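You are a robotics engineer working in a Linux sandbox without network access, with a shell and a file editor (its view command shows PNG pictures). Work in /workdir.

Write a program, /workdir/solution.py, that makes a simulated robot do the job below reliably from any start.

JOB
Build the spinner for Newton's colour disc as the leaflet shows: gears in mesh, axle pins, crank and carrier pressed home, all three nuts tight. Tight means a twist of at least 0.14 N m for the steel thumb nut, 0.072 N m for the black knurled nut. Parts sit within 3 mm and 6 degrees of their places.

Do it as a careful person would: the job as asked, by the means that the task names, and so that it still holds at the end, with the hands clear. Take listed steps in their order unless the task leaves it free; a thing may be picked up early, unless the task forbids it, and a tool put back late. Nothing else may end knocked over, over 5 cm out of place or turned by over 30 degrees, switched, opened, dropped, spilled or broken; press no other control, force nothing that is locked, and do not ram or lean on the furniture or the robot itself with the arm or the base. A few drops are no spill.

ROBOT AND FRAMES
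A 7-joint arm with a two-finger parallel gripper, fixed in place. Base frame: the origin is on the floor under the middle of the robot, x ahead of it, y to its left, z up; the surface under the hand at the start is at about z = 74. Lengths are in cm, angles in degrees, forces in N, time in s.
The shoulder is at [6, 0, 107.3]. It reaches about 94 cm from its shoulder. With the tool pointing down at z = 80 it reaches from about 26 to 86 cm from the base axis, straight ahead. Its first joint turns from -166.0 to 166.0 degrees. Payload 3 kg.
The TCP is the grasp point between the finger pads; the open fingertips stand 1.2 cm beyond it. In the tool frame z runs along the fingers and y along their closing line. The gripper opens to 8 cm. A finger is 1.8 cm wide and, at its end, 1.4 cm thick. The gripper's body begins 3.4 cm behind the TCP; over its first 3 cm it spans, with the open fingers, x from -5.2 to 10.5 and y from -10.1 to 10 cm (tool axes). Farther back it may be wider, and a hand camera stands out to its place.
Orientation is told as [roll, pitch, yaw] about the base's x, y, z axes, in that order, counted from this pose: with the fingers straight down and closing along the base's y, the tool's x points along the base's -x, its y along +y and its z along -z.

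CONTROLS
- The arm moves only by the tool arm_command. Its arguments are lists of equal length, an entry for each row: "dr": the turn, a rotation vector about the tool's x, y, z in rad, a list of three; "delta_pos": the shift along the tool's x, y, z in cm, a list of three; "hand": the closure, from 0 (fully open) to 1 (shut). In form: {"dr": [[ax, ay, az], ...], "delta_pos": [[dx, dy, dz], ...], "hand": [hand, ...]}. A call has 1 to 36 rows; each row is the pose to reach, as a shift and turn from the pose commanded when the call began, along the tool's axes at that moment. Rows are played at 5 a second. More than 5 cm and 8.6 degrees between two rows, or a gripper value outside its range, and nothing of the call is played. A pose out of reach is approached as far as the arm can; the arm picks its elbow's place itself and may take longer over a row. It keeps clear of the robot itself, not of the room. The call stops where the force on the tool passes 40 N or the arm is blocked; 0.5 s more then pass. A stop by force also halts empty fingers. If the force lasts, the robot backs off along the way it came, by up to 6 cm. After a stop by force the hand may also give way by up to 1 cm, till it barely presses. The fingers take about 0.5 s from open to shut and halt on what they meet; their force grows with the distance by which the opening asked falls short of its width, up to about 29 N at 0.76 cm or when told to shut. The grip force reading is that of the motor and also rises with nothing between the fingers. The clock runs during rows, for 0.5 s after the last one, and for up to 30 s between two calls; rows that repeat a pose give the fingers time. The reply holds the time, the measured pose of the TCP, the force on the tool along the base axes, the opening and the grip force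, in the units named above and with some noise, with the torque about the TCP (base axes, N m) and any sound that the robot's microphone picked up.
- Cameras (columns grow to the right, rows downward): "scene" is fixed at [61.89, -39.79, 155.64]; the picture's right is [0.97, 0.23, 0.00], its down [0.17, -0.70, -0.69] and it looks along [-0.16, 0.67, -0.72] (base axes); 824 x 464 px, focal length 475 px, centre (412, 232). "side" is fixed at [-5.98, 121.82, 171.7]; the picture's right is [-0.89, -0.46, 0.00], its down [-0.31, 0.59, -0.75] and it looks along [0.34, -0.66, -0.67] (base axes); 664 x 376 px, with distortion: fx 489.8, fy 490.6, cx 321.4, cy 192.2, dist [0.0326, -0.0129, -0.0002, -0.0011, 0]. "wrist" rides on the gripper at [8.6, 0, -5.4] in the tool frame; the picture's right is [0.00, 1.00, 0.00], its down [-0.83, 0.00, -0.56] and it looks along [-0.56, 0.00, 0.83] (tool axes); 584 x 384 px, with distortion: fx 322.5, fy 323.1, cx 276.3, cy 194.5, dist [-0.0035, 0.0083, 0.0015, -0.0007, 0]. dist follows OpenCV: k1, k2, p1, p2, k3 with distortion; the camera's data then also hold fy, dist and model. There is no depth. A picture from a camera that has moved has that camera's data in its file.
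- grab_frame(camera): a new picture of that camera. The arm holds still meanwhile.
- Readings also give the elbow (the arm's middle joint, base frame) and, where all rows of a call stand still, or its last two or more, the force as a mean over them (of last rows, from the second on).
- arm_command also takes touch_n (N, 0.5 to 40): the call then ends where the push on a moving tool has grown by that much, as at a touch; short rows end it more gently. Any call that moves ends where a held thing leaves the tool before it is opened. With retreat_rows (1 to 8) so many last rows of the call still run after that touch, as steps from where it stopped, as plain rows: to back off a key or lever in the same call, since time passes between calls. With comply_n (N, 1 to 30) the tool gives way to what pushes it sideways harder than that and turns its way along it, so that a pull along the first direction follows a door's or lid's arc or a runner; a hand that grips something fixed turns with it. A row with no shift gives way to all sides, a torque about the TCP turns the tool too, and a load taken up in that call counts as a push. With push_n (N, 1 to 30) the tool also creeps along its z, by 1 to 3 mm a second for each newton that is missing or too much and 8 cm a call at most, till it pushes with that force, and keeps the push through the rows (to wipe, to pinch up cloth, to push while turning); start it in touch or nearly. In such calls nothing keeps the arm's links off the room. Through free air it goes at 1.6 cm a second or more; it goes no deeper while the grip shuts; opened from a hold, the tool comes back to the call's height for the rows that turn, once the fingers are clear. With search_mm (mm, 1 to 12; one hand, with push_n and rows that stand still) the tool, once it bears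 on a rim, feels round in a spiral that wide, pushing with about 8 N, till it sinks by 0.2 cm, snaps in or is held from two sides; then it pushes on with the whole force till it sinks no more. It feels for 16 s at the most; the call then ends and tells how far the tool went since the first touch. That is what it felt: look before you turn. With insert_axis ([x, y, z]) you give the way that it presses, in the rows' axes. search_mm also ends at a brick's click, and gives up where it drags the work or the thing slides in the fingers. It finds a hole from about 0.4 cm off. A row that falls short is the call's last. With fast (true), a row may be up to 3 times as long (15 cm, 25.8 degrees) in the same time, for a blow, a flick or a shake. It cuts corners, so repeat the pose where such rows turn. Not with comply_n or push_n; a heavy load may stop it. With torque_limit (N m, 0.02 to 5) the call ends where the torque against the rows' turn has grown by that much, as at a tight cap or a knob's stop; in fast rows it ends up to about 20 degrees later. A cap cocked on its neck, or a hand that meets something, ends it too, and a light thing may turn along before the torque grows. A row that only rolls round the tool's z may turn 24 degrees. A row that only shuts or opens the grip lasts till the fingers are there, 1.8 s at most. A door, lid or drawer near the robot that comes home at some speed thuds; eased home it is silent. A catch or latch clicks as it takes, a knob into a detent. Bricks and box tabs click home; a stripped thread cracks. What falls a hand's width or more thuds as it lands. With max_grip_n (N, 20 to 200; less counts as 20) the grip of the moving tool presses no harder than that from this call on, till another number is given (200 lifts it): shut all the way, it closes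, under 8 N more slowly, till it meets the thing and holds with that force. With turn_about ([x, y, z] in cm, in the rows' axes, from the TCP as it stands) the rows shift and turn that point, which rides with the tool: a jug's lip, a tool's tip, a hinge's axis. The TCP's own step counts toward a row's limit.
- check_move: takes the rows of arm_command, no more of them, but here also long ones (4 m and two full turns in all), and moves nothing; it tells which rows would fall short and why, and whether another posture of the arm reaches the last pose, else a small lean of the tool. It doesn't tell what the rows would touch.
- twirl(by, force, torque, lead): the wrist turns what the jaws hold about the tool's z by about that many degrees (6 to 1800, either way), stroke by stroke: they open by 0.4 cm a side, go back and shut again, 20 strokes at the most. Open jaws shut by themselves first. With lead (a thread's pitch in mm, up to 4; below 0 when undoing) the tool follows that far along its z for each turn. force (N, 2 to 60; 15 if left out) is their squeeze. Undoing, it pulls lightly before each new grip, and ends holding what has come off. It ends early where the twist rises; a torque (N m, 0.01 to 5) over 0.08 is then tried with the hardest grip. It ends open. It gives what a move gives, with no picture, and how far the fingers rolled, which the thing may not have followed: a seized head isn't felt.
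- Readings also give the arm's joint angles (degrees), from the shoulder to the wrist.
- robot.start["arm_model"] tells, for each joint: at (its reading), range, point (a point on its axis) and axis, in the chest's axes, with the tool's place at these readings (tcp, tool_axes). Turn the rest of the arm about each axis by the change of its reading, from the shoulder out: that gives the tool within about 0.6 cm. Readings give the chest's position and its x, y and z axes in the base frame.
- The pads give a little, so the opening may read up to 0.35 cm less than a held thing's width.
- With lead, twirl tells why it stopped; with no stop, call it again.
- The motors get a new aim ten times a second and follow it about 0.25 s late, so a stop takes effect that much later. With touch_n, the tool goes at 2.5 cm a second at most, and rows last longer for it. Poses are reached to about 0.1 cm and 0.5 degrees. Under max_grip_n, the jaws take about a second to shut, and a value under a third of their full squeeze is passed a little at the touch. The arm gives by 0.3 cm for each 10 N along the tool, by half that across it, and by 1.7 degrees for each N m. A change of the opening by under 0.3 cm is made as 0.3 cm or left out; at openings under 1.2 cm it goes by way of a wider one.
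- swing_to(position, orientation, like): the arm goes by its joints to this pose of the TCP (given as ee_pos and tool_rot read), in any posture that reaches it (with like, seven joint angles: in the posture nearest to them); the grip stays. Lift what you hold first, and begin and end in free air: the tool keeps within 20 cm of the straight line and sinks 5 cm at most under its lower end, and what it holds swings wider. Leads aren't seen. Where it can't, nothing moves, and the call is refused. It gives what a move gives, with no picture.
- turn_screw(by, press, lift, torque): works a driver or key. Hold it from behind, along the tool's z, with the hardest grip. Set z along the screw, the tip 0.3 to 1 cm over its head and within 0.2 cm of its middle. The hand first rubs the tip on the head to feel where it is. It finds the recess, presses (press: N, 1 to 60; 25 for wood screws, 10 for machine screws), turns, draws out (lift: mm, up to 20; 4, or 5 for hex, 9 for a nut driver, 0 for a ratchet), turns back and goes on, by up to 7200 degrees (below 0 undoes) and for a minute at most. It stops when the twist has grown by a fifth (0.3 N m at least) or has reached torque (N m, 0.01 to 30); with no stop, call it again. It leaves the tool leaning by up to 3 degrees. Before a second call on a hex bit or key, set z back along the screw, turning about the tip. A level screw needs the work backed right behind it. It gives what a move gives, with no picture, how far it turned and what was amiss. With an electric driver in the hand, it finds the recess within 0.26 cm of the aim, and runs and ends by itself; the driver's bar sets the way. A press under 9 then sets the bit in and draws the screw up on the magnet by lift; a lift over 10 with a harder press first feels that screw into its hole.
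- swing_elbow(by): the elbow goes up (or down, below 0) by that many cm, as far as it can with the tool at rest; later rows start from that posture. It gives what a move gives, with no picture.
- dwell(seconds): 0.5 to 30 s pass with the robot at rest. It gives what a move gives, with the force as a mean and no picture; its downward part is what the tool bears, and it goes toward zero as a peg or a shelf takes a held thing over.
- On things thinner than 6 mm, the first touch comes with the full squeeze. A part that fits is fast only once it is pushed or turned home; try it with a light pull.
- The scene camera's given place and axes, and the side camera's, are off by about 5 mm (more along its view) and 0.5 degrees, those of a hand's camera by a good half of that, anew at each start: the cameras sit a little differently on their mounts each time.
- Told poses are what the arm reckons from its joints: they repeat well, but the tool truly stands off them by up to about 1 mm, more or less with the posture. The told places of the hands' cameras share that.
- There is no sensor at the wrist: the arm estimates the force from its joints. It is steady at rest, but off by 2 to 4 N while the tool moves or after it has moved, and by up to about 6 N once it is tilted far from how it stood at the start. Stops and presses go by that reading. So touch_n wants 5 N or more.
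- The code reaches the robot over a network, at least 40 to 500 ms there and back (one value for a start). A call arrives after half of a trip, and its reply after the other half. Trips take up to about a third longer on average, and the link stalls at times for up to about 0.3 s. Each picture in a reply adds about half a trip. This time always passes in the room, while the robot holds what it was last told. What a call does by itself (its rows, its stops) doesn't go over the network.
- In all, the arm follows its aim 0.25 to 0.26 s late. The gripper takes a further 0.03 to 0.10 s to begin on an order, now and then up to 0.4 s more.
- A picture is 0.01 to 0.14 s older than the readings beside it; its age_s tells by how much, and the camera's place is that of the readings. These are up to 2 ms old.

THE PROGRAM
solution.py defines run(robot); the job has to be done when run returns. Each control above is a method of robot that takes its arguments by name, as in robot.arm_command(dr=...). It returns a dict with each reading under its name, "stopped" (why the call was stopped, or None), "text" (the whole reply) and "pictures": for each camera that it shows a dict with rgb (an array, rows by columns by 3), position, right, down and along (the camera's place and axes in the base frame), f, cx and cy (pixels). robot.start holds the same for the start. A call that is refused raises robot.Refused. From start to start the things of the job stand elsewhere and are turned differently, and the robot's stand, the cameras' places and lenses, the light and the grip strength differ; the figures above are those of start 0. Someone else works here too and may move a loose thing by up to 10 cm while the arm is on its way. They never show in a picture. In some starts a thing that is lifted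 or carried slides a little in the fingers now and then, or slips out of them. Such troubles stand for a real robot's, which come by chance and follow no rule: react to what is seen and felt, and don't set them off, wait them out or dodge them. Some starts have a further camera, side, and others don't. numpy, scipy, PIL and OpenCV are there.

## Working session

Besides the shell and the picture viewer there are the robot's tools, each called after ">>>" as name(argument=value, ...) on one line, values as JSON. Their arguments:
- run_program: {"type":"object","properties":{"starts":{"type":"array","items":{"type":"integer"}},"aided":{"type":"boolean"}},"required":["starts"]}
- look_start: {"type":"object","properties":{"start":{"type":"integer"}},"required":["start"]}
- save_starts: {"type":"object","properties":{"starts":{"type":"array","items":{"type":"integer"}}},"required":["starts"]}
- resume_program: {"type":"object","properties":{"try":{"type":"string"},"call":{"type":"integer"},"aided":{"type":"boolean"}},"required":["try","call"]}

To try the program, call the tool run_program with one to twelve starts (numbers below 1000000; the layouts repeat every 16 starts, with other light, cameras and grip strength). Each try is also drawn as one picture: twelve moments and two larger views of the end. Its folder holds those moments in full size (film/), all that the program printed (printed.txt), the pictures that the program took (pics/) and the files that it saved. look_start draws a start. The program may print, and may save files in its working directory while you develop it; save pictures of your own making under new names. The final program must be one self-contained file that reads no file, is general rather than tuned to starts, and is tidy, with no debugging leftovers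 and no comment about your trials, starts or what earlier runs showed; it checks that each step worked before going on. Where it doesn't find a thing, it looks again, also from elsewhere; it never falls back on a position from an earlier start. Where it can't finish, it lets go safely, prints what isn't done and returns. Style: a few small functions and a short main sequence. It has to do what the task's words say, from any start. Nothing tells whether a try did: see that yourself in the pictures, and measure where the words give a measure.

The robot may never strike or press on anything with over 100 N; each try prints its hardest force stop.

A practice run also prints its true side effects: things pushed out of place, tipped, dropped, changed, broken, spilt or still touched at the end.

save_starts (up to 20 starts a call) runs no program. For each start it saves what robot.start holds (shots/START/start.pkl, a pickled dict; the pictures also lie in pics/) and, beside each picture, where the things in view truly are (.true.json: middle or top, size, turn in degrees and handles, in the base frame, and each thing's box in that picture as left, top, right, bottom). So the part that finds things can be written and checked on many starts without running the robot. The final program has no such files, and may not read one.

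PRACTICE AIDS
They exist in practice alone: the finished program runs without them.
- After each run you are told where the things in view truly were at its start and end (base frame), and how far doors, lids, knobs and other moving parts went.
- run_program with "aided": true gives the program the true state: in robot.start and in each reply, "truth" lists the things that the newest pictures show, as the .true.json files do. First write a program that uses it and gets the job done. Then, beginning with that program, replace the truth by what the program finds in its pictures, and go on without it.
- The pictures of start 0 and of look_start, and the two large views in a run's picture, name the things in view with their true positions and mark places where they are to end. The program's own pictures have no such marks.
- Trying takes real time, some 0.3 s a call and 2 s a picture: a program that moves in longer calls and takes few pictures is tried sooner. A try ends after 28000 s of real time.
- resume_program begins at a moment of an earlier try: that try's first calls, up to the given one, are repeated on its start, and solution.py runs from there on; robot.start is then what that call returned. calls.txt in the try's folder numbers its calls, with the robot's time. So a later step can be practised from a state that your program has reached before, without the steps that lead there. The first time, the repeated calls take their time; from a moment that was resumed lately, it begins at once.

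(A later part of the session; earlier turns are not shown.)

```bash
cd /workdir && cat src/c_arm.py src/z_debug.py build.sh
```

```text
# ---------------------------------------------------------------- moving

FINGERS_DOWN = np.diag([-1.0, 1.0, -1.0])
STIFFNESS = 25.0            # N for each cm that the arm gives upward
GIVE = 0.015                # and cm for each N that it gives sideways
REACH = 79.0                # from the shoulder, level, with the fingers down
WRIST = 22.0                # behind the TCP
WRIST_TURNS = (-100, 188)   # the hand's yaw against its bearing from the shoulder
LOOK_Z = TABLE_Z + 15.5     # the empty hand clears everything here
CARRY_Z = TABLE_Z + 20.0    # and here a held part does


def tool_axes(yaw, lean=0.0):
    """The tool's axes; with a lean above 0 the fingers point towards the camera's side."""
    return Rotation.from_euler("xyz", [0, lean, yaw], degrees=True).as_matrix() @ FINGERS_DOWN


def heading(yaw):
    return turned([1.0, 0.0, 0.0], yaw)


def hand_boxes(opening):
    """One half of the hand as boxes in its own axes: finger, body, the block behind it, camera, bracket and wrist."""
    gap = opening / 2
    return np.array([[(-0.9, gap, -0.7), (0.9, gap + 1.4, FINGERTIP)], [(-1.1, gap, -3.5), (1.1, gap + 2.4, -0.7)],
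                     [(-2.1, 0, -6), (2.1, 10.2, -3.4)], [(-3, 0, -12), (3, 10.4, -6)], [(-5.2, 0, -8.2), (0, 1.7, -4.7)],
                     [(7.2, 0, -8.5), (10.9, 1.5, -4.8)], [(0, 0, -10), (8, 0.7, -6.5)], [(-5, 0, -25), (5, 5, -12)]])


def clearance(points, tcp, axes, opening):
    """The least distance from points to the hand; below 0 if some are inside it."""
    boxes, local = hand_boxes(opening), (points - tcp) @ axes
    local[:, 1] = abs(local[:, 1])
    beyond = np.maximum(boxes[:, None, 0] - local, local - boxes[:, None, 1])
    return (np.linalg.norm(np.maximum(beyond, 0), axis=2) + np.minimum(beyond.max(2), 0)).min()


class Arm:
    """The robot's arm, moved by absolute poses: a position, a yaw and a lean."""

    def __init__(self, robot):
        self.robot = robot
        self.shoulder = np.add(robot.start["chest position"], robot.start["arm_model"]["point"][0])
        self.hand = 0.0
        self.mount = np.zeros(6)
        self.heard = ""     # since the last grip
        self.read(robot.start)
        self.aim_here()

    def read(self, reply):
        self.reply = reply
        self.position = np.array(reply["ee_pos"], float)
        self.axes = Rotation.from_euler("xyz", reply["tool_rot"], degrees=True).as_matrix() @ FINGERS_DOWN
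        self.force = np.array(reply["wrist_force"], float)
        self.opening = reply["opening"]
        self.heard += "".join(row for row in reply["text"].splitlines() if row.startswith("heard"))

    def aim_here(self):
        """Takes the measured pose as the commanded one."""
        self.aim, self.aim_axes = self.position.copy(), self.axes.copy()
        _, lean, yaw = self.reply["tool_rot"]
        self.yaw, self.lean = self.unwound(yaw, self.position), lean if abs(lean) > 3 else 0.0

    def distance(self, position):
        return np.hypot(position[0] - self.shoulder[0], position[1] - self.shoulder[1])

    def bearing(self, position):
        return np.degrees(np.arctan2(position[1] - self.shoulder[1], position[0] - self.shoulder[0]))

    def unwound(self, yaw, position):
        """The same yaw, counted so that the wrist gets there without passing its stop."""
        middle = self.bearing(position) + np.mean(WRIST_TURNS)
        return middle + wrap(yaw - middle)

    def turns_to(self, yaw, position):
        return WRIST_TURNS[0] <= self.unwound(yaw, position) - self.bearing(position) <= WRIST_TURNS[1]

    def within(self, place, reach):
        """The spot (x, y) nearest to a place that is within a reach of the shoulder."""
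        return self.shoulder[:2] + np.clip(self.distance(place), 36, reach) * heading(self.bearing(place))[:2]

    def spans(self, position, yaw, lean):
        return self.distance(position - WRIST * tool_axes(yaw, lean)[:, 2]) < REACH + 1.2

    def reaches(self, poses):
        """Whether the joints allow these poses, one after another, and the ways into them."""
        if not any(lean for *_, lean in poses):
            return True
        rows = [self.pose]
        for position, yaw, lean in poses:
            rows += self.rows_to(rows[-1], position + 6 * UP - 5 * tool_axes(yaw, lean)[:, 2], yaw, lean)[::-4][::-1]
            rows += self.rows_to(rows[-1], position)[-1:]
        return "every row is in reach" in self.robot.check_move(**self.command(rows[1:]))["text"]

    def command(self, rows):
        """The arguments for a call that plays these rows; the turns are counted on past half a turn."""
        turns = [np.zeros(3)]
        for row in rows:
            turn = Rotation.from_matrix(self.aim_axes.T @ tool_axes(*row[3:])).as_rotvec()
            turns.append(turn * (1 - 2 * np.pi / np.linalg.norm(turn)) if np.linalg.norm(turn - turns[-1]) > np.pi else turn)
        return {"dr": np.array(turns[1:]).tolist(), "hand": [self.hand] * len(rows),
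                "delta_pos": [((row[:3] - self.aim) @ self.aim_axes).tolist() for row in rows]}

    def call(self, control, **arguments):
        try:
            self.read(control(**arguments))
        except self.robot.Refused as refusal:
            raise Mishap(f"a move was refused: {refusal}") from None

    def play(self, rows, **options):
        """Plays rows (x, y, z, yaw, lean); tells whether they ran to their end."""
        self.call(self.robot.arm_command, **self.command(rows), **options)
        stopped, end = self.reply["stopped"], rows[-1]
        if stopped and ("row's line" not in stopped or end[3] != self.yaw):
            self.aim_here()
            return False
        way = end[:3] - self.aim
        self.aim = self.aim + way * (((self.position - self.aim) @ way) / max(way @ way, 1e-9) if stopped else 1)
        self.aim_axes, (self.yaw, self.lean) = tool_axes(*end[3:]), end[3:]
        if "push_n" in options:
            self.aim[2] = self.position[2] - self.force[2] / STIFFNESS
        return not stopped

    def rows_to(self, start, position, yaw=None, lean=None, step=4.0):
        """Rows on the straight way from one pose to another, so many cm apart."""
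        end = np.r_[position, start[3] if yaw is None else self.unwound(yaw, position), start[4] if lean is None else lean]
        count = int(max(np.linalg.norm(end[:3] - start[:3]) / step, np.linalg.norm(end[3:] - start[3:]) / 7.5)) + 1
        return [start + (end - start) * k / count for k in range(1, count + 1)]

    @property
    def pose(self):
        return np.r_[self.aim, self.yaw, self.lean]

    def follow(self, rows, **options):
        """Plays any number of rows, in calls that turn by less than half a turn."""
        while rows:
            count = len(list(itertools.takewhile(lambda row: abs(row[3] - self.yaw) < 170, rows[:36])))
            if not self.play(rows[:count], **options):
                return False
            rows = rows[count:]
        return True

    def move(self, position, yaw=None, lean=None, step=4.0, **options):
        """Goes straight to a pose; tells whether it got there without a stop."""
        return self.follow(self.rows_to(self.pose, position, yaw, lean, step), **options)

    def travel(self, rows):
        """Follows rows through free air."""
        if not self.spans(rows[-1][:3], *rows[-1][3:]):
            raise Mishap("the place is out of reach")
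        if not self.follow(rows):
            raise Mishap("the arm was stopped on its way: " + self.reply["stopped"])
        self.settle(0.25)

    def hop(self, position, yaw=None, lean=None):
        """Goes to a pose, crossing at the greater of the two heights unless both are clear of everything."""
        height = min(max(self.aim[2], position[2]), CARRY_Z)
        rows = self.rows_to(self.pose, np.r_[self.aim[:2], max(self.aim[2], height)], step=3)
        rows += self.rows_to(rows[-1], np.r_[position[:2], max(position[2], height)], yaw, lean)
        self.travel(rows + self.rows_to(rows[-1], position, step=3))

    def settle(self, tolerance=0.035):
        """Corrects what friction and earlier contacts leave between the commanded and the measured pose."""
        wanted, axes = self.pose, tool_axes(self.yaw, self.lean)
        for _ in range(4):
            miss = (wanted[:3] - self.position) * [1, 1, 0.5]
            if np.linalg.norm(miss) < tolerance and Rotation.from_matrix(axes @ self.axes.T).magnitude() < 0.004 + tolerance / 30:
                break
            self.aim, self.aim_axes = self.position.copy(), self.axes.copy()
            turn = Rotation.from_matrix(axes @ self.axes.T).magnitude()
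            if np.linalg.norm(wanted[:3] - self.aim) > 4 or turn > 0.13:
                self.aim_here()
                raise Mishap("the arm did not reach its pose")
            self.play([wanted])

    def push(self, force, rows, **options):
        """Presses straight down with a force through some rows."""
        return self.follow(rows, push_n=force, insert_axis=(-UP @ self.aim_axes).tolist(), **options)

    def roll(self, angle, step=22, **options):
        """Rolls the upright hand on the spot; tells whether it got round without a stop."""
        calls = int(abs(angle) / 160) + 1
        count = int(abs(angle) / calls / step) + 1
        turns = np.outer(np.arange(1, count + 1), [0, 0, 0, angle / calls / count, 0])
        return all(self.play(self.pose + turns, **options) for _ in range(calls))

    def twirl(self, **options):
        """Lets the wrist screw on what the fingers hold; gives why it stopped."""
        self.call(self.robot.twirl, **options)
        self.aim_here()
        self.open_to(self.opening)
        return self.reply["stopped"] or ""

    def ease(self):
        """Takes the push off what the hand bears on."""
        if self.force[2] > 5:
            self.move(self.aim + UP * self.force[2] / STIFFNESS, step=0.5)
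            self.aim[2] = self.position[2]

    def open_to(self, width):
        """Sets the opening for the next move."""
        self.hand = float(np.clip(1 - width / 8, 0, 1))

    def grip(self, width):
        self.open_to(width)
        self.play([self.pose])
        self.heard = ""

    def holds(self, width):
        return self.hand == 1 and abs(self.opening - width + 0.1) < 0.33

    def look(self):
        """A picture of the hand camera, without what the fingers hide."""
        view = View(self.robot.grab_frame(camera="wrist")["pictures"]["wrist"], self.mount)
        corners = [np.array(list(itertools.product(*finger.T))) for finger in hand_boxes(self.opening)[:2]]
        return view.behind([self.position + (points * [1, side, 1]) @ self.axes.T for points in corners for side in (-1, 1)])


np.set_printoptions(precision=2, suppress=True, linewidth=200)
import pickle as _pk, base64 as _b64
_LOG = open("log.txt", "w")
_N = [0]
def LOG(*a):
    print(*[round(x, 2) if isinstance(x, float) else x for x in a], file=_LOG, flush=True)
def SAID(arm):
    skip = ('time_s','ee_pos','tool_rot','wrist_force','wrist_torque','opening','finger_force','joint angles','elbow',"joints allow a turn about the tool's z of",'chest position','chest axes','mean force','mean torque')
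    t = " | ".join(l for l in arm.reply["text"].split("\n") if l.split(":")[0] not in skip)
    for a, b in (("the force on the tool changed by as much as was asked; the commanded pose now lies on the row's line, as far along as the tool got", "touch"), ("; the commanded pose is now the measured one", " [meas]"), ("the tool went since the first touch", "went"), ("stopped in row", "stop")):
        t = t.replace(a, b)
    return f"#{_N[0]} t={arm.reply['time_s']} {t}"
def TRUTH(bench, part):
    names = {"spacer": "orange spacer", "blue gear": "blue double gear", "yellow gear": "yellow double gear", "bridge": "bridge bar", "bush": "flanged bush", "thumb nut": "steel thumb nut", "crank": "red crank"}
    things = bench.arm.reply.get("truth") or getattr(bench.robot, "last_truth", None) or []
    things = things.get("things", []) if isinstance(things, dict) else things
    return " TRUE " + " ".join(f"{t['centre']} tilt {t['tilt']}" for t in things if names.get(part.name, part.name) in t["name"]) if things else ""
Hold.__repr__ = lambda s: f"hold({s.offset},{s.below:.2f},{s.turn:.1f})"
class _Counted:
    def __init__(s, r): s._r = r; s.start = r.start; s.Refused = r.Refused; s.last_truth = None
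    def __getattr__(s, k):
        f = getattr(s._r, k)
        def call(**kw):
            _N[0] += 1
            out = f(**kw)
            if k == "grab_frame": s.last_truth = out.get("truth")
            return out
        return call
def _enc(x):
    if isinstance(x, Part): return ("P", PARTS.index(x)) if x in PARTS else ("N", x.name)
    if isinstance(x, Plate): return ("L", PLATES.index(x))
    if isinstance(x, dict): return {_enc(k): _enc(v) for k, v in x.items()}
    if isinstance(x, list): return [_enc(v) for v in x]
    if isinstance(x, Hold): return ("H", _enc(dict(x.__dict__)))
    return x
def _dec(x):
    if isinstance(x, tuple) and len(x) == 2 and isinstance(x[0], str) and x[0] == "P": return PARTS[x[1]]
    if isinstance(x, tuple) and len(x) == 2 and isinstance(x[0], str) and x[0] == "H": return Hold(**_dec(x[1]))
    if isinstance(x, tuple) and len(x) == 2 and isinstance(x[0], str) and x[0] == "L": return PLATES[x[1]]
    if isinstance(x, dict): return {_dec(k): _dec(v) for k, v in x.items()}
    if isinstance(x, list): return [_dec(v) for v in x]
    return x
def MARK(bench, name):
    st = dict(n=_N[0], bench={k: _enc(v) for k, v in bench.__dict__.items() if k not in ("robot", "arm", "views")},
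              arm={k: v for k, v in bench.arm.__dict__.items() if k not in ("robot", "reply")})
    _pk.dump(st, open(f"state_{_N[0]:04d}.pkl", "wb"))
    LOG(f"== {name} #{_N[0]} t={bench.arm.reply['time_s']}")
def RESTORE(robot, blob):
    st = _pk.loads(_b64.b64decode(blob))
    _N[0] = st["n"]
    bench = Bench.__new__(Bench); arm = Arm.__new__(Arm)
    bench.robot = arm.robot = _Counted(robot); bench.arm = arm
    bench.__dict__.update({k: _dec(v) for k, v in st["bench"].items()}); arm.__dict__.update(st["arm"])
    arm.reply = robot.start
    return bench
_run, _fit = run, fit
def fit(bench, part):
    MARK(bench, part.name)
    return _fit(bench, part)
def run(robot):
    try:
        _run(_Counted(robot))
    except Exception:
        import traceback; LOG(traceback.format_exc()[-1500:]); print("CRASH")
cat src/a_model.py src/b_vision.py src/c_arm.py src/d_job.py src/z_debug.py $1 > solution.py; python3 -m py_compile solution.py
```

```bash
cd /workdir && sed -n 1,500p src/d_job.py
```

```text
# ---------------------------------------------------------------- knowing where things are

NEAR_SIDE = 70.0            # a low hand within this distance from the shoulder stays clear of the leaflet
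TRACE = 0.2                 # the score under which a face is not where it is expected
FAINT = 0.26                # from which it may be anywhere else
FOUND = 0.36                # from which it counts as seen where it is expected
SPOTTED = 0.42              # and where it is not
TRACKED = 0.45              # the share of a plate's outline from which it counts as seen


@dataclass
class Hold:
    """How a part sits in the fingers: ahead of the TCP and to its left, below it, and turned against the hand."""
    part: Part
    offset: np.ndarray
    below: float
    turn: float

    @property
    def frame(self):
        """The part's axes and origin in the tool's axes."""
        return tool_axes(-self.turn).T, np.r_[-self.offset[0], self.offset[1], self.below]


@dataclass
class Find:
    """A part as it is seen resting on a floor."""
    pose: Pose
    floor: float
    place: np.ndarray
    score: float

    def point(self, point):
        """Where a point of the part is."""
        return at(self.place, self.pose.laid(point), self.floor)


class Bench:
    """What is known of the bench: the places of the plates and where each part is."""

    def __init__(self, robot):
        self.robot, self.arm = robot, Arm(robot)
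        self.places = {}    # of the plates
        self.slid = {}      # how far the robot has slid each plate
        self.fitted = {}    # the parts on the base, and how far each stands over its seat
        self.strays = {}    # place and height of the parts that stand elsewhere than at home
        self.lost = {}      # where the parts that have to be searched for were last had
        self.hold = None
        self.tried = []     # the places at which the hand has gone for a lost part
        self.failed = []    # the poses of the hand in which the present step has gone wrong
        self.doubts = []
        self.aside = 0.0    # how far to the left of the TCP the fingers meet
        self.mesh = 0.0     # the turn at which the next gear meshes

    def spot(self, plate, x, y):
        return np.r_[at(self.places[plate], [x, y, 0])[:2], self.places[plate][2]]

    def home_of(self, part):
        return self.spot(part.board, *part.home), BOARD_Z

    def seat_of(self, part):
        return self.spot(BASE, part.seat[0], 0), BASE_Z + part.seat[1]

    def where(self, part):
        if self.hold and part is self.hold.part:
            return held_at(self.arm, self.hold)
        return self.seat_of(part) if part in self.fitted else self.strays.get(part) or self.home_of(part)

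    def at_home(self, part):
        return part not in [*self.fitted, *self.strays, *self.lost, self.hold and self.hold.part]

    def lose(self, part, position):
        self.fitted.pop(part, None)
        self.strays.pop(part, None)
        self.lost[part], self.hold = np.r_[position[:2], 0], None

    def floor_at(self, place):
        return max([TABLE_Z] + [plate.z for plate in PLATES if not plate.gap(self.places[plate], place[:2])])

    def is_level(self, find):
        return abs(find.floor - self.floor_at(find.point(find.pose.part.body).mean(0))) < 0.3

    def bodies(self, without=None):
        """The studs and the parts, as points on their cylinders."""
        known = [part for part in PARTS if part is not without and part not in self.lost]
        return solids(STUDS, self.places[BASE], BASE_Z) + [body for part in known for body in solids(part.bulk, *self.where(part))]

    def pegs(self, without=None):
        """The pegs that parts have left bare."""
        bare = [part for part in PARTS if part is not without and part.bottom >= 0 and not self.at_home(part)]
        return [peg for part in bare
                for peg in solids([(x, 1.2 if part in MATES else 0.4, 0, 1.7) for x, *_ in part.bulk], *self.home_of(part))]

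    def obstacles(self, without=None):
        return np.vstack(self.bodies(without) + self.pegs())

    def patches(self, plate):
        """What a plate looks like from above, with the parts that are on it."""
        patches = list(plate.patches)
        for part in PARTS:
            if part in self.fitted and plate is BASE or self.at_home(part) and plate is part.board:
                x, y = (part.seat[0], 0) if plate is BASE else part.home
                patches += [(x + dx, y, radius, MOTLEY if radius > 4 else part.face.colour) for dx, radius, _, _ in part.bulk]
        return patches

    def merits(self, poses, opening, part=None, more=()):
        """How good these poses (TCP, yaw, lean) are for gripping a part: room for the hand, little turning, and no failure there.

        A merit above 0 means that the hand touches nothing but the floor under its fingers, and none of some more points."""
        arm, merits = self.arm, np.full(len(poses), -np.inf)
        obstacles = np.vstack([self.obstacles(part), *more])
        tops, table = np.vstack([at(self.places[plate], plate.top, plate.z) for plate in PLATES]), GEAR_BOARD.top
        for k, (tcp, yaw, lean) in enumerate(poses):
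            if arm.turns_to(yaw, tcp) and arm.spans(tcp, yaw, lean):
                floors = np.vstack([tops, table + [*tcp[:2], TABLE_Z]])
                under = (np.linalg.norm((floors - tcp)[:, :2], axis=1) < 4) & (floors[:, 2] < tcp[2] - FINGERTIP + 0.05)
                points = np.vstack([obstacles, floors[~under]])
                points = np.vstack([points[np.linalg.norm(points - tcp, axis=1) < 20], tcp - 50 * UP])
                room = clearance(points, tcp, tool_axes(yaw, lean), opening)
                turn = arm.unwound(yaw, tcp) - arm.bearing(tcp) - np.mean(WRIST_TURNS)
                failures = sum(np.linalg.norm((pose[:3] - tcp)[:2]) < 1 and abs(wrap(pose[3] - yaw, 180)) < 10 for pose in self.failed)
                merits[k] = 40 * min(room, 0.5) + 4 * min(room, 1.3) - abs(turn) / 100 - 12 * failures
        return merits

    def best_yaw(self, tcp, yaws, opening, part=None):
        poses = [(tcp, yaw, 0) for yaw in yaws]
        return yaws[best_in_reach(self.arm, self.merits(poses, opening, part), poses)]

    def free_places(self, pose, turns):
        """The places on the plates, turned so against their bearing, at which a part keeps farthest from other things and from edges."""
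        others, body, finds = KDTree(self.obstacles(pose.part)[:, :2]), pose.laid(pose.part.body)[::3], []
        for plate, x, y, turn in itertools.product(PLATES, range(-10, 11, 2), range(-10, 11, 2), turns):
            spot = self.spot(plate, x, y)[:2]
            yaw = self.arm.bearing(spot) + turn
            place = np.r_[spot - turned(body.mean(0), yaw)[:2], yaw]
            points = at(place, body)[:, :2]
            room = min(others.query(points)[0].min(), plate.margin(self.places[plate], points), 5)
            finds.append(Find(pose, plate.z, place, room - max(abs(self.arm.distance(spot) - NEAR_SIDE + 6) - 5, 0) / 3))
        return sorted(finds, key=lambda find: -find.score)[:20 * len(turns)]


def best_in_reach(arm, merits, *stages):
    """The number of the choice with the greatest merit whose poses, one from each stage, the arm can take."""
    for k in np.argsort(-merits)[:40]:
        if merits[k] > -np.inf and arm.reaches([poses[k] for poses in stages]):
            return k
    raise Mishap("the place is out of reach")


def look_at(arm, place, z=LOOK_Z, yaw=None, reach=REACH):
    """A picture with the hand over a place, or as near to it as the arm reaches."""
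    arm.hop(np.r_[arm.within(place, reach), z], arm.bearing(place) if yaw is None else yaw, 0)
    return arm.look()


def overview(arm, bearing, distance=64):
    """A picture from high up of the table round a spot."""
    return look_at(arm, arm.shoulder + min(distance - 22, 60) * heading(bearing), TABLE_Z + 36)


def survey(bench):
    """Finds the base and both boards, looking round from the bearing at which the fixed camera shows the base."""
    arm, best = bench.arm, {plate: (None, 0.0, None) for plate in PLATES}
    scene = View(bench.robot.start["pictures"]["scene"])
    first = arm.bearing(spot_plate(scene, BASE, BASE.patches, arm.shoulder, 110)[0])
    for turn in (30, 0, -30, -60, 60, 90, -90):
        view = overview(arm, np.clip(first + turn, -150, 150))
        for plate in PLATES:
            place, score = spot_plate(view, plate, bench.patches(plate), arm.shoulder + 65 * heading(arm.yaw), 45)
            if score > best[plate][1]:
                best[plate] = (place, score, view)
        apart = min(np.linalg.norm((best[a][0] - best[b][0])[:2]) for a, b in itertools.combinations(PLATES, 2))
        if turn < 0 and apart > 15 and min(score for _, score, _ in best.values()) > 0.55:
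            break
    else:
        raise Trouble("the base and the two boards were not all found")
    bench.places = {plate: find_plate(view, plate, place, 2, 5)[0] for plate, (place, _, view) in best.items()}
    LOG("survey", turn, *[f"{bench.places[n]} {s:.2f}" for n, (p, s, _) in best.items()])


def calibrate(bench):
    """Learns how the hand camera sits on its mount from turning and shifting it over the base."""
    arm = bench.arm
    for _ in range(3):
        place = bench.places[BASE]
        bearing = arm.bearing(place)
        views = [look_at(arm, place + aside * heading(bearing + 90), LOOK_Z + rise, bearing + turn)
                 for turn, aside, rise in ((-70, 0, 8), (-70, -5, 0), (20, 6, 0), (20, -6, 0), (110, 5, 0), (170, 0, 0), (110, 0, 8))]
        mount, place, error = fit_mount(views, find_plate(views[0], BASE, place, 3, 6)[0])
        shares = [find_plate(view, BASE, place, 0, 0)[1] for view in views]
        LOG("mount", mount[:3], np.degrees(mount[3:]), place, error, np.array(shares))
        if error < 0.3 and min(shares) > TRACKED:
            arm.mount, bench.places[BASE] = mount, place
            return
        seek_plate(bench, BASE)
    raise Trouble("the hand camera could not be calibrated on the base")


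def track(bench, plate, view):
    """Brings a plate's place up to date from a view; tells whether it is still about there."""
    view = view.behind(bench.bodies())
    place, share = find_plate(view, plate, bench.places[plate], 0, 0)
    if share < 0.85:
        place, share = max((place, share), find_plate(view, plate, bench.places[plate], 2, 3), key=lambda fit: fit[1])
    in_sight = view.share(plate.face.outline, place, plate.z)
    LOG("   ", plate.name, place - bench.places[plate], f"{share:.2f} of {in_sight:.2f}")
    if share > TRACKED and in_sight > 0.1:
        bench.places[plate] = place
    return bench.places[plate] is place


def open_view(bench, plate, view):
    """This view, or one from farther aside if too much of a plate is hidden in it."""
    arm, part = bench.arm, bench.hold.part
    view, bodies = view.behind(solids(part.bulk, *bench.where(part))), bench.bodies(part)

    def merit(shift):
        share = view.behind([body - shift for body in bodies]).share(plate.face.outline, bench.places[plate] - shift, plate.z)
        return min(share, 0.3) - np.linalg.norm(shift) / 80
    shifts = [np.zeros(3)] + [far * heading(angle) for far in (5, 9) for angle in range(0, 360, 45)]
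    shift = max((shift for shift in shifts if arm.distance(arm.aim + shift) < REACH + 1), key=merit)
    if not shift.any():
        return view
    arm.hop(arm.aim + shift)
    return arm.look()


def seek_plate(bench, plate):
    """Finds a plate that has been moved; a held part that is in the way of that is set down."""
    arm, old = bench.arm, bench.places[plate]
    for turn in (0, 15, -15):
        view, fits = overview(arm, arm.bearing(old) + turn, arm.distance(old)), []
        for guess in (old, spot_plate(view, plate, bench.patches(plate), old, 34, old[2] + np.arange(-44, 45, 4))[0]):
            bench.places[plate] = guess
            fits.append(find_plate(view.behind(bench.bodies()), plate, guess, 3, 5))
        bench.places[plate], share = max(fits, key=lambda fit: fit[1])
        LOG("  SEEK", plate.name, bench.places[plate], bench.places[plate] - old, [round(f[1], 2) for f in fits])
        if share > TRACKED + 0.1:
            return
    bench.places[plate] = old
    if not bench.hold:
        raise Trouble(f"the {plate.name} was not found again")
    set_down(bench, bench.hold.part, *bench.hold.frame)
    seek_plate(bench, plate)
    raise Mishap(f"the {plate.name} had been moved")


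# ---------------------------------------------------------------- gripping and setting down

def take(arm, tcp, yaw, width, slack=1.2, approach=4):
    """Comes down round a thing of a known width and grips it."""
    arm.open_to(width + slack)
    arm.hop(tcp + approach * UP, yaw, 0)
    if not arm.move(tcp, step=0.5, touch_n=10):
        LOG("  BUMP", arm.position - tcp, arm.force, SAID(arm))
        raise Mishap("the hand met something on its way down")
    arm.settle(0.06)
    arm.grip(0)
    if not arm.holds(width):
        LOG("  MISS", arm.opening, SAID(arm))
        raise Mishap("the fingers missed their hold")


def scoop(arm, tcp, yaw, lean, width):
    """Grips a thing whose place is only roughly known, with the fingers just clear of what they touch on the way down."""
    behind = tcp + 1.5 * UP - 5 * tool_axes(yaw, lean)[:, 2]
    arm.open_to(width + 2)
    arm.hop(np.r_[behind[:2], LOOK_Z], yaw, lean)
    if all(arm.move(point, step=0.5, touch_n=9) for point in (behind, tcp + 1.5 * UP)):
        if not arm.move(tcp, step=0.25, touch_n=6):
            arm.move(np.r_[tcp[:2], arm.position[2] + 0.1])
        arm.settle(0.06)
    if arm.position[2] < tcp[2] + 1.4:
        arm.grip(0)
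    LOG("  scoop", arm.position - tcp, arm.opening, f"of {width:.1f} yaw {wrap(yaw - arm.bearing(tcp)):.0f} lean {lean}", SAID(arm))
    if arm.hand < 1 or arm.opening < 0.25:
        raise Mishap("the fingers missed their hold")


def carry(bench, part, body, goal, yaw, lean=0.0):
    """Carries a part, given by points in the tool's axes, slowly and no higher than it takes to clear what is on the way."""
    arm, points = bench.arm, bench.obstacles(part)
    rows = np.array([arm.pose, *arm.rows_to(arm.pose, np.r_[goal[:2], arm.aim[2]], yaw, lean, step=2.5)])
    for row in rows:
        axes = tool_axes(*row[3:])
        held = body @ axes.T
        under = KDTree(row[:2] + held[:, :2]).query(points[:, :2])[0] < 3
        row[2] = points[under, 2].max(initial=BASE_Z) + 2.2 - min(held[:, 2].min(), -FINGERTIP)
        while clearance(points, row[:3], axes, arm.opening) < 1.5:
            row[2] += 1
    rows[[0, -1], 2] = np.maximum(rows[[0, -1], 2], [arm.aim[2], goal[2]])
    count = np.arange(len(rows))
    rows[:, 2] = (rows[:, 2] - 3 * abs(count[:, None] - count)).max(1)
    LOG("  carry", len(rows), np.round(rows[:, 2]).astype(int))
    arm.travel(arm.rows_to(arm.pose, rows[0, :3], step=2) + list(rows[1:]) + arm.rows_to(rows[-1], goal, step=2))


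def release(arm, width):
    """Opens the fingers, draws them up and sets the hand upright."""
    arm.ease()
    arm.grip(width)
    arm.move(arm.aim + 4 * UP, step=1.5)
    arm.open_to(8)
    clear = np.r_[arm.within(arm.aim, REACH + 1), np.clip(arm.aim[2] + 5, LOOK_Z, CARRY_Z + 3)]
    arm.travel(arm.rows_to(arm.pose, clear, lean=0, step=3))


def lower(arm, goal):
    """Lowers the hand until it bears on something; gives how far it then is above the goal."""
    arm.move(np.r_[arm.aim[:2], goal[2] - 0.5], step=0.25, touch_n=7)
    LOG("  lower", arm.position - goal, arm.force, SAID(arm))
    return arm.position[2] - goal[2]


def feel_round(arm, width=3):
    """Feels for an opening under the held part, in a spiral so many mm wide; tells whether it found one."""
    arm.push(12, [arm.pose] * 4, search_mm=width)
    LOG("  search", arm.force, SAID(arm))
    return "sank" in (arm.reply["stopped"] or "")


def enter(arm, goal, travel, width=3):
    """Lowers a held part until it has entered its seat; gives how far the hand then is above the goal."""
    for wider in (0, 2):
        gap = lower(arm, goal)
        if gap < travel - 0.4:
            return gap
        if feel_round(arm, width + wider):
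            return lower(arm, goal)
        arm.move(goal + (gap + 0.4) * UP, step=0.3)
        arm.settle()
    raise Mishap("the part does not enter")


def set_down(bench, part, axes, origin, lean=0):
    """Sets down a part that has these axes and this origin in the tool's: at home if it needs that to stand, else on a free spot."""
    arm, (home, z) = bench.arm, bench.home_of(part)
    body, upright, sides = part.body @ axes.T + origin, tool_axes(0, lean) @ axes, np.arange(-60, 61, 15)
    keyed, in_line = part in (CRANK, BRIDGE), home[2] - np.degrees(np.arctan2(upright[1, 0], upright[0, 0]))
    yaws = in_line + np.arange(0, 360, part.face.period) if keyed else arm.bearing(home) + sides
    homing = (part.bottom < 0 or keyed and not lean) and upright[2, 2] > 0.995 and any(arm.turns_to(yaw, home) for yaw in yaws)
    if homing:
        poses, costs = [(np.r_[home[:2], z] - tool_axes(yaw, lean) @ origin, yaw, lean) for yaw in yaws], 0
    else:
        choices = list(itertools.product(bench.free_places(part.poses[0], [0]), sides, (0, 5, 10, 15) if lean else [0]))
        poses = [(np.r_[spot.place[:2], spot.floor + max(1.6, -min(body @ tool_axes(0, lean + less)[2]))], spot.place[2] + side, lean + less)
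                 for spot, side, less in choices]
        costs = np.array([less / 4 - 2 * spot.score for spot, _, less in choices])
    goal, yaw, lean = poses[best_in_reach(arm, bench.merits(poses, arm.opening + 1.2, part) - costs, poses)]
    carry(bench, part, body, goal + 4 * UP, yaw, lean)
    LOG("  set down", homing, goal, f"yaw {wrap(yaw - arm.bearing(goal)):.0f} lean {lean}", arm.opening, bench.merits([(goal, yaw, lean)], arm.opening + 1.2, part))
    if arm.move(goal + 2.1 * UP, step=0.5, touch_n=8):
        arm.settle()
    bench.lose(part, goal + tool_axes(yaw, lean) @ origin)
    enter(arm, goal, 1.4, 5) if homing else lower(arm, goal)
    release(arm, arm.opening + 1.6)
    if homing:
        del bench.lost[part]


# ---------------------------------------------------------------- getting back a part that has fallen or been moved

def best_find(bench, views, poses, floors, centre, reach, yaws=None):
    """The pose and floor that match best; a part rests on the table or a plate rather than on something else."""
    finds = []
    for pose, floor in itertools.product(poses, floors):
        place, score = match_face(views, pose, floor, centre, reach, np.arange(0, pose.period or 1, 7.5) if yaws is None else yaws)
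        finds.append(Find(pose, floor, place, score / pose.full))
    return max(finds, key=lambda find: find.score + 0.05 * bench.is_level(find))


def examine(bench, part, lead):
    """Looks at a spot from three sides; gives the pose of a part that agrees best with all three."""
    arm, known, finds = bench.arm, bench.bodies(part) + bench.pegs(part), []
    views = [look_at(arm, lead, LOOK_Z + 2, arm.bearing(lead) + turn, NEAR_SIDE + 2).behind(known) for turn in (-75, 45, 165)]
    for plate, view in itertools.product(PLATES, views):
        if plate.gap(bench.places[plate], lead[:2]) < 6:
            track(bench, plate, view)
    near_edge = min(abs(plate.margin(bench.places[plate], lead[:2])) for plate in PLATES) < 8
    floors = TABLE_Z + np.array([0, 0.45, 0.9, 1.35, 1.8, 2.2, 2.7, 3.15, 3.6, 4.05])
    for pose in part.poses + part.leaning * bool(near_edge):
        place = best_find(bench, views, [pose], floors[[0, 3, 5, 7] if pose in part.poses else [0, 5]], lead, 4).place
        finds.append(best_find(bench, views, [pose], floors, place, 1, yaws_of(pose, place[2], 4.5)))
    best = max(finds, key=lambda find: find.score + 0.05 * (bench.is_level(find) and find.pose in part.poses))
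    LOG("    examine", best.place, *[f"| {f.pose.tip}: +{f.floor - TABLE_Z:.2f} {f.score:.2f}" for f in finds], TRUTH(bench, part))
    return best


def leads(bench, part, turn, least, seen):
    """Places round the one where a part was last had at which something looks like it, but for those seen already."""
    arm, last = bench.arm, bench.lost[part]
    for spot in [last] + [last + 17 * heading(arm.bearing(last) + angle) for angle in (180, 120, -120, 60, -60, 0)]:
        yaw = arm.bearing(spot) + turn
        view = look_at(arm, spot - 4 * heading(yaw), CARRY_Z, yaw, NEAR_SIDE + 2).behind(bench.bodies(part) + bench.pegs(part))
        for _ in range(2):
            lead = best_find(bench, [view.behind(seen)], part.poses, (TABLE_Z, BOARD_Z + 0.25), spot, 14)
            LOG("  SEARCH", part.name, spot[:2], lead.pose.tip, lead.floor, lead.place, lead.score)
            if lead.score < least or arm.distance(lead.place) > REACH + 7:
                break
            seen.append(lead.point(part.body))
            yield lead.place


def search(bench, part):
    """Finds a lost part: the first clear match, or the best one after looking all round twice."""
    finds, seen = [], []

    def promise(find):
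        tries = sum(np.linalg.norm((place - find.place)[:2]) < 2 for place in bench.tried)
        return find.score - 0.04 * tries - 0.002 * max(np.linalg.norm((bench.lost[part] - find.place)[:2]) - 10, 0)
    for turn, least in ((0, SPOTTED - 0.03), (90, FAINT)):
        for lead in leads(bench, part, turn, least, seen):
            finds.append(examine(bench, part, lead))
            if promise(finds[-1]) > SPOTTED:
                return finds[-1]
        seat = bench.seat_of(part)[0]
        if not turn and np.linalg.norm((bench.lost[part] - seat)[:2]) < 3:
            look_at(bench.arm, seat)
            rise, score = inspect(bench, part, 3, seat[2])
            if score > FOUND:
                del bench.lost[part]
                bench.fitted[part] = rise
                raise Mishap(f"the {part.name} has dropped onto its seat")
    finds = [find for find in finds if find.score > FAINT]
    if not finds:
        raise Trouble(f"the {part.name} was not found")
    return max(finds, key=promise)


def leaned_grip(find):
    """The TCP's place, the yaw and the lean for taking a fallen part near its top."""
    tcp = find.point(find.pose.grips[-1])
    return np.r_[tcp[:2], max(tcp[2], find.floor + 1.62)], find.place[2], min(find.pose.tip, 45)


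def find_again(bench, part):
    find = examine(bench, part, bench.lost[part])
    if find.score < FAINT:
        raise Mishap(f"the {part.name} is not where it was laid")
    return find


def lift_as_it_lies(bench, find):
    """Grips a part wherever there is room, across or end to end; taken askew, it turns into line. Gives how it lies then."""
    arm, pose, part, body = bench.arm, find.pose, find.pose.part, find.pose.laid(find.pose.part.body)
    askew = (0, 15, -15, 30, -30) if pose.period == 360 else range(0, 180, 180 if pose.period > 30 else 15)
    holds = [(point, turn, pose.width) for point in pose.laid(pose.grips) for turn in askew]
    if abs(pose.tip - 90) < 10 and np.ptp(body[:, 0]) < 7 and part is not CRANK:
        holds.append((pose.laid(np.array([0, 0, (part.bottom + part.top) / 2])), 90, np.ptp(body[:, 0])))
    grips, widths, costs = [], [], []
    for (point, turn, width), flip, lean, shift in itertools.product(holds, (0, 180), (0, 20, -20), (0, 0.35, -0.35, 0.7, -0.7)):
        yaw = find.place[2] + turn + flip
        x, y, z = at(find.place, point, find.floor) + shift * heading(yaw)
        grips.append((np.r_[x, y, max(z, find.floor + FINGERTIP + 0.1)], yaw, lean))
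        widths.append(width)
        costs.append(min(abs(turn) / 4, 9) * (pose.period > 30) + abs(lean) / 4 + 16 * shift ** 2)
    merits, own = np.zeros(len(grips)), [find.point(part.body)] * (part is CRANK_SPINDLE)
    for width in set(widths):
        some = np.flatnonzero(np.equal(widths, width))
        merits[some] = bench.merits([grips[k] for k in some], min(width + 2, 8), part, own)
    best = best_in_reach(arm, merits - costs, grips)
    tcp, yaw, lean = grips[best]
    LOG("  lift", f"merit {merits[best]:.0f} cost {costs[best]:.0f} turn {wrap(yaw - find.place[2], 180):.0f}")
    scoop(arm, tcp - 0.5 * UP * (pose.tip > 0 and tcp[2] < find.floor + 1.5), yaw, lean, widths[best])
    turn = wrap(yaw - find.place[2], 90) * (pose.period == 360)
    return Find(pose, find.floor, np.r_[tcp[:2] + turned(find.place[:2] - tcp[:2], turn), find.place[2] + turn], find.score)


def lay_out(bench, find):
    """Moves a part as it lies to a free spot, turned so that the leaning hand can come at it; the bridge goes on its blocks."""
    arm, pose, part = bench.arm, find.pose, find.pose.part
    find = lift_as_it_lies(bench, find)
    body, offset = (find.point(part.body) - arm.position) @ arm.axes, arm.position - [*find.place[:2], find.floor]
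    if part is BRIDGE:
        options = [Find(pose, BOARD_Z + part.bottom, bench.home_of(part)[0] + [0, 0, flip], 0) for flip in (0, 180)]
    else:
        options = bench.free_places(pose, np.arange(100, 181, 20))
    turns = [option.place[2] - find.place[2] for option in options]
    lays = [(turned(offset, turn) + [*option.place[:2], option.floor], arm.yaw + turn, arm.lean) for option, turn in zip(options, turns)]
    stages = [lays, [leaned_grip(option) for option in options]] if pose.tip else [lays]
    merits = sum(bench.merits(poses, arm.opening + 2, part) for poses in stages) + [4 * option.score for option in options]
    best = best_in_reach(arm, merits, *stages)
    goal, yaw, lean = lays[best]
    carry(bench, part, body, goal + 3 * UP, yaw, lean)
    LOG("  lay", goal, wrap(options[best].place[2] - arm.bearing(goal)), arm.opening, f"merit {merits[best]:.0f} margin {options[best].score:.1f}")
    bench.lose(part, options[best].place)
    lower(arm, goal - 1.5 * UP)
    if part in (BRIDGE, DISC):
        press(arm, 8)
    release(arm, arm.opening + 1.6)


def way_up(bench, find, least):
    """A fallen part as the leaning hand would take it from the robot's side; None if that has not got some merit."""
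    arm, pose, bearing = bench.arm, find.pose, bench.arm.bearing(find.place)
    ways = [Find(pose, find.floor, np.r_[find.place[:2], yaw], 0) for yaw in ([find.place[2]] if pose.period else bearing + np.arange(100, 181, 20))]
    merits = bench.merits([leaned_grip(way) for way in ways], pose.width + 2, pose.part)
    way = ways[merits.argmax()]
```

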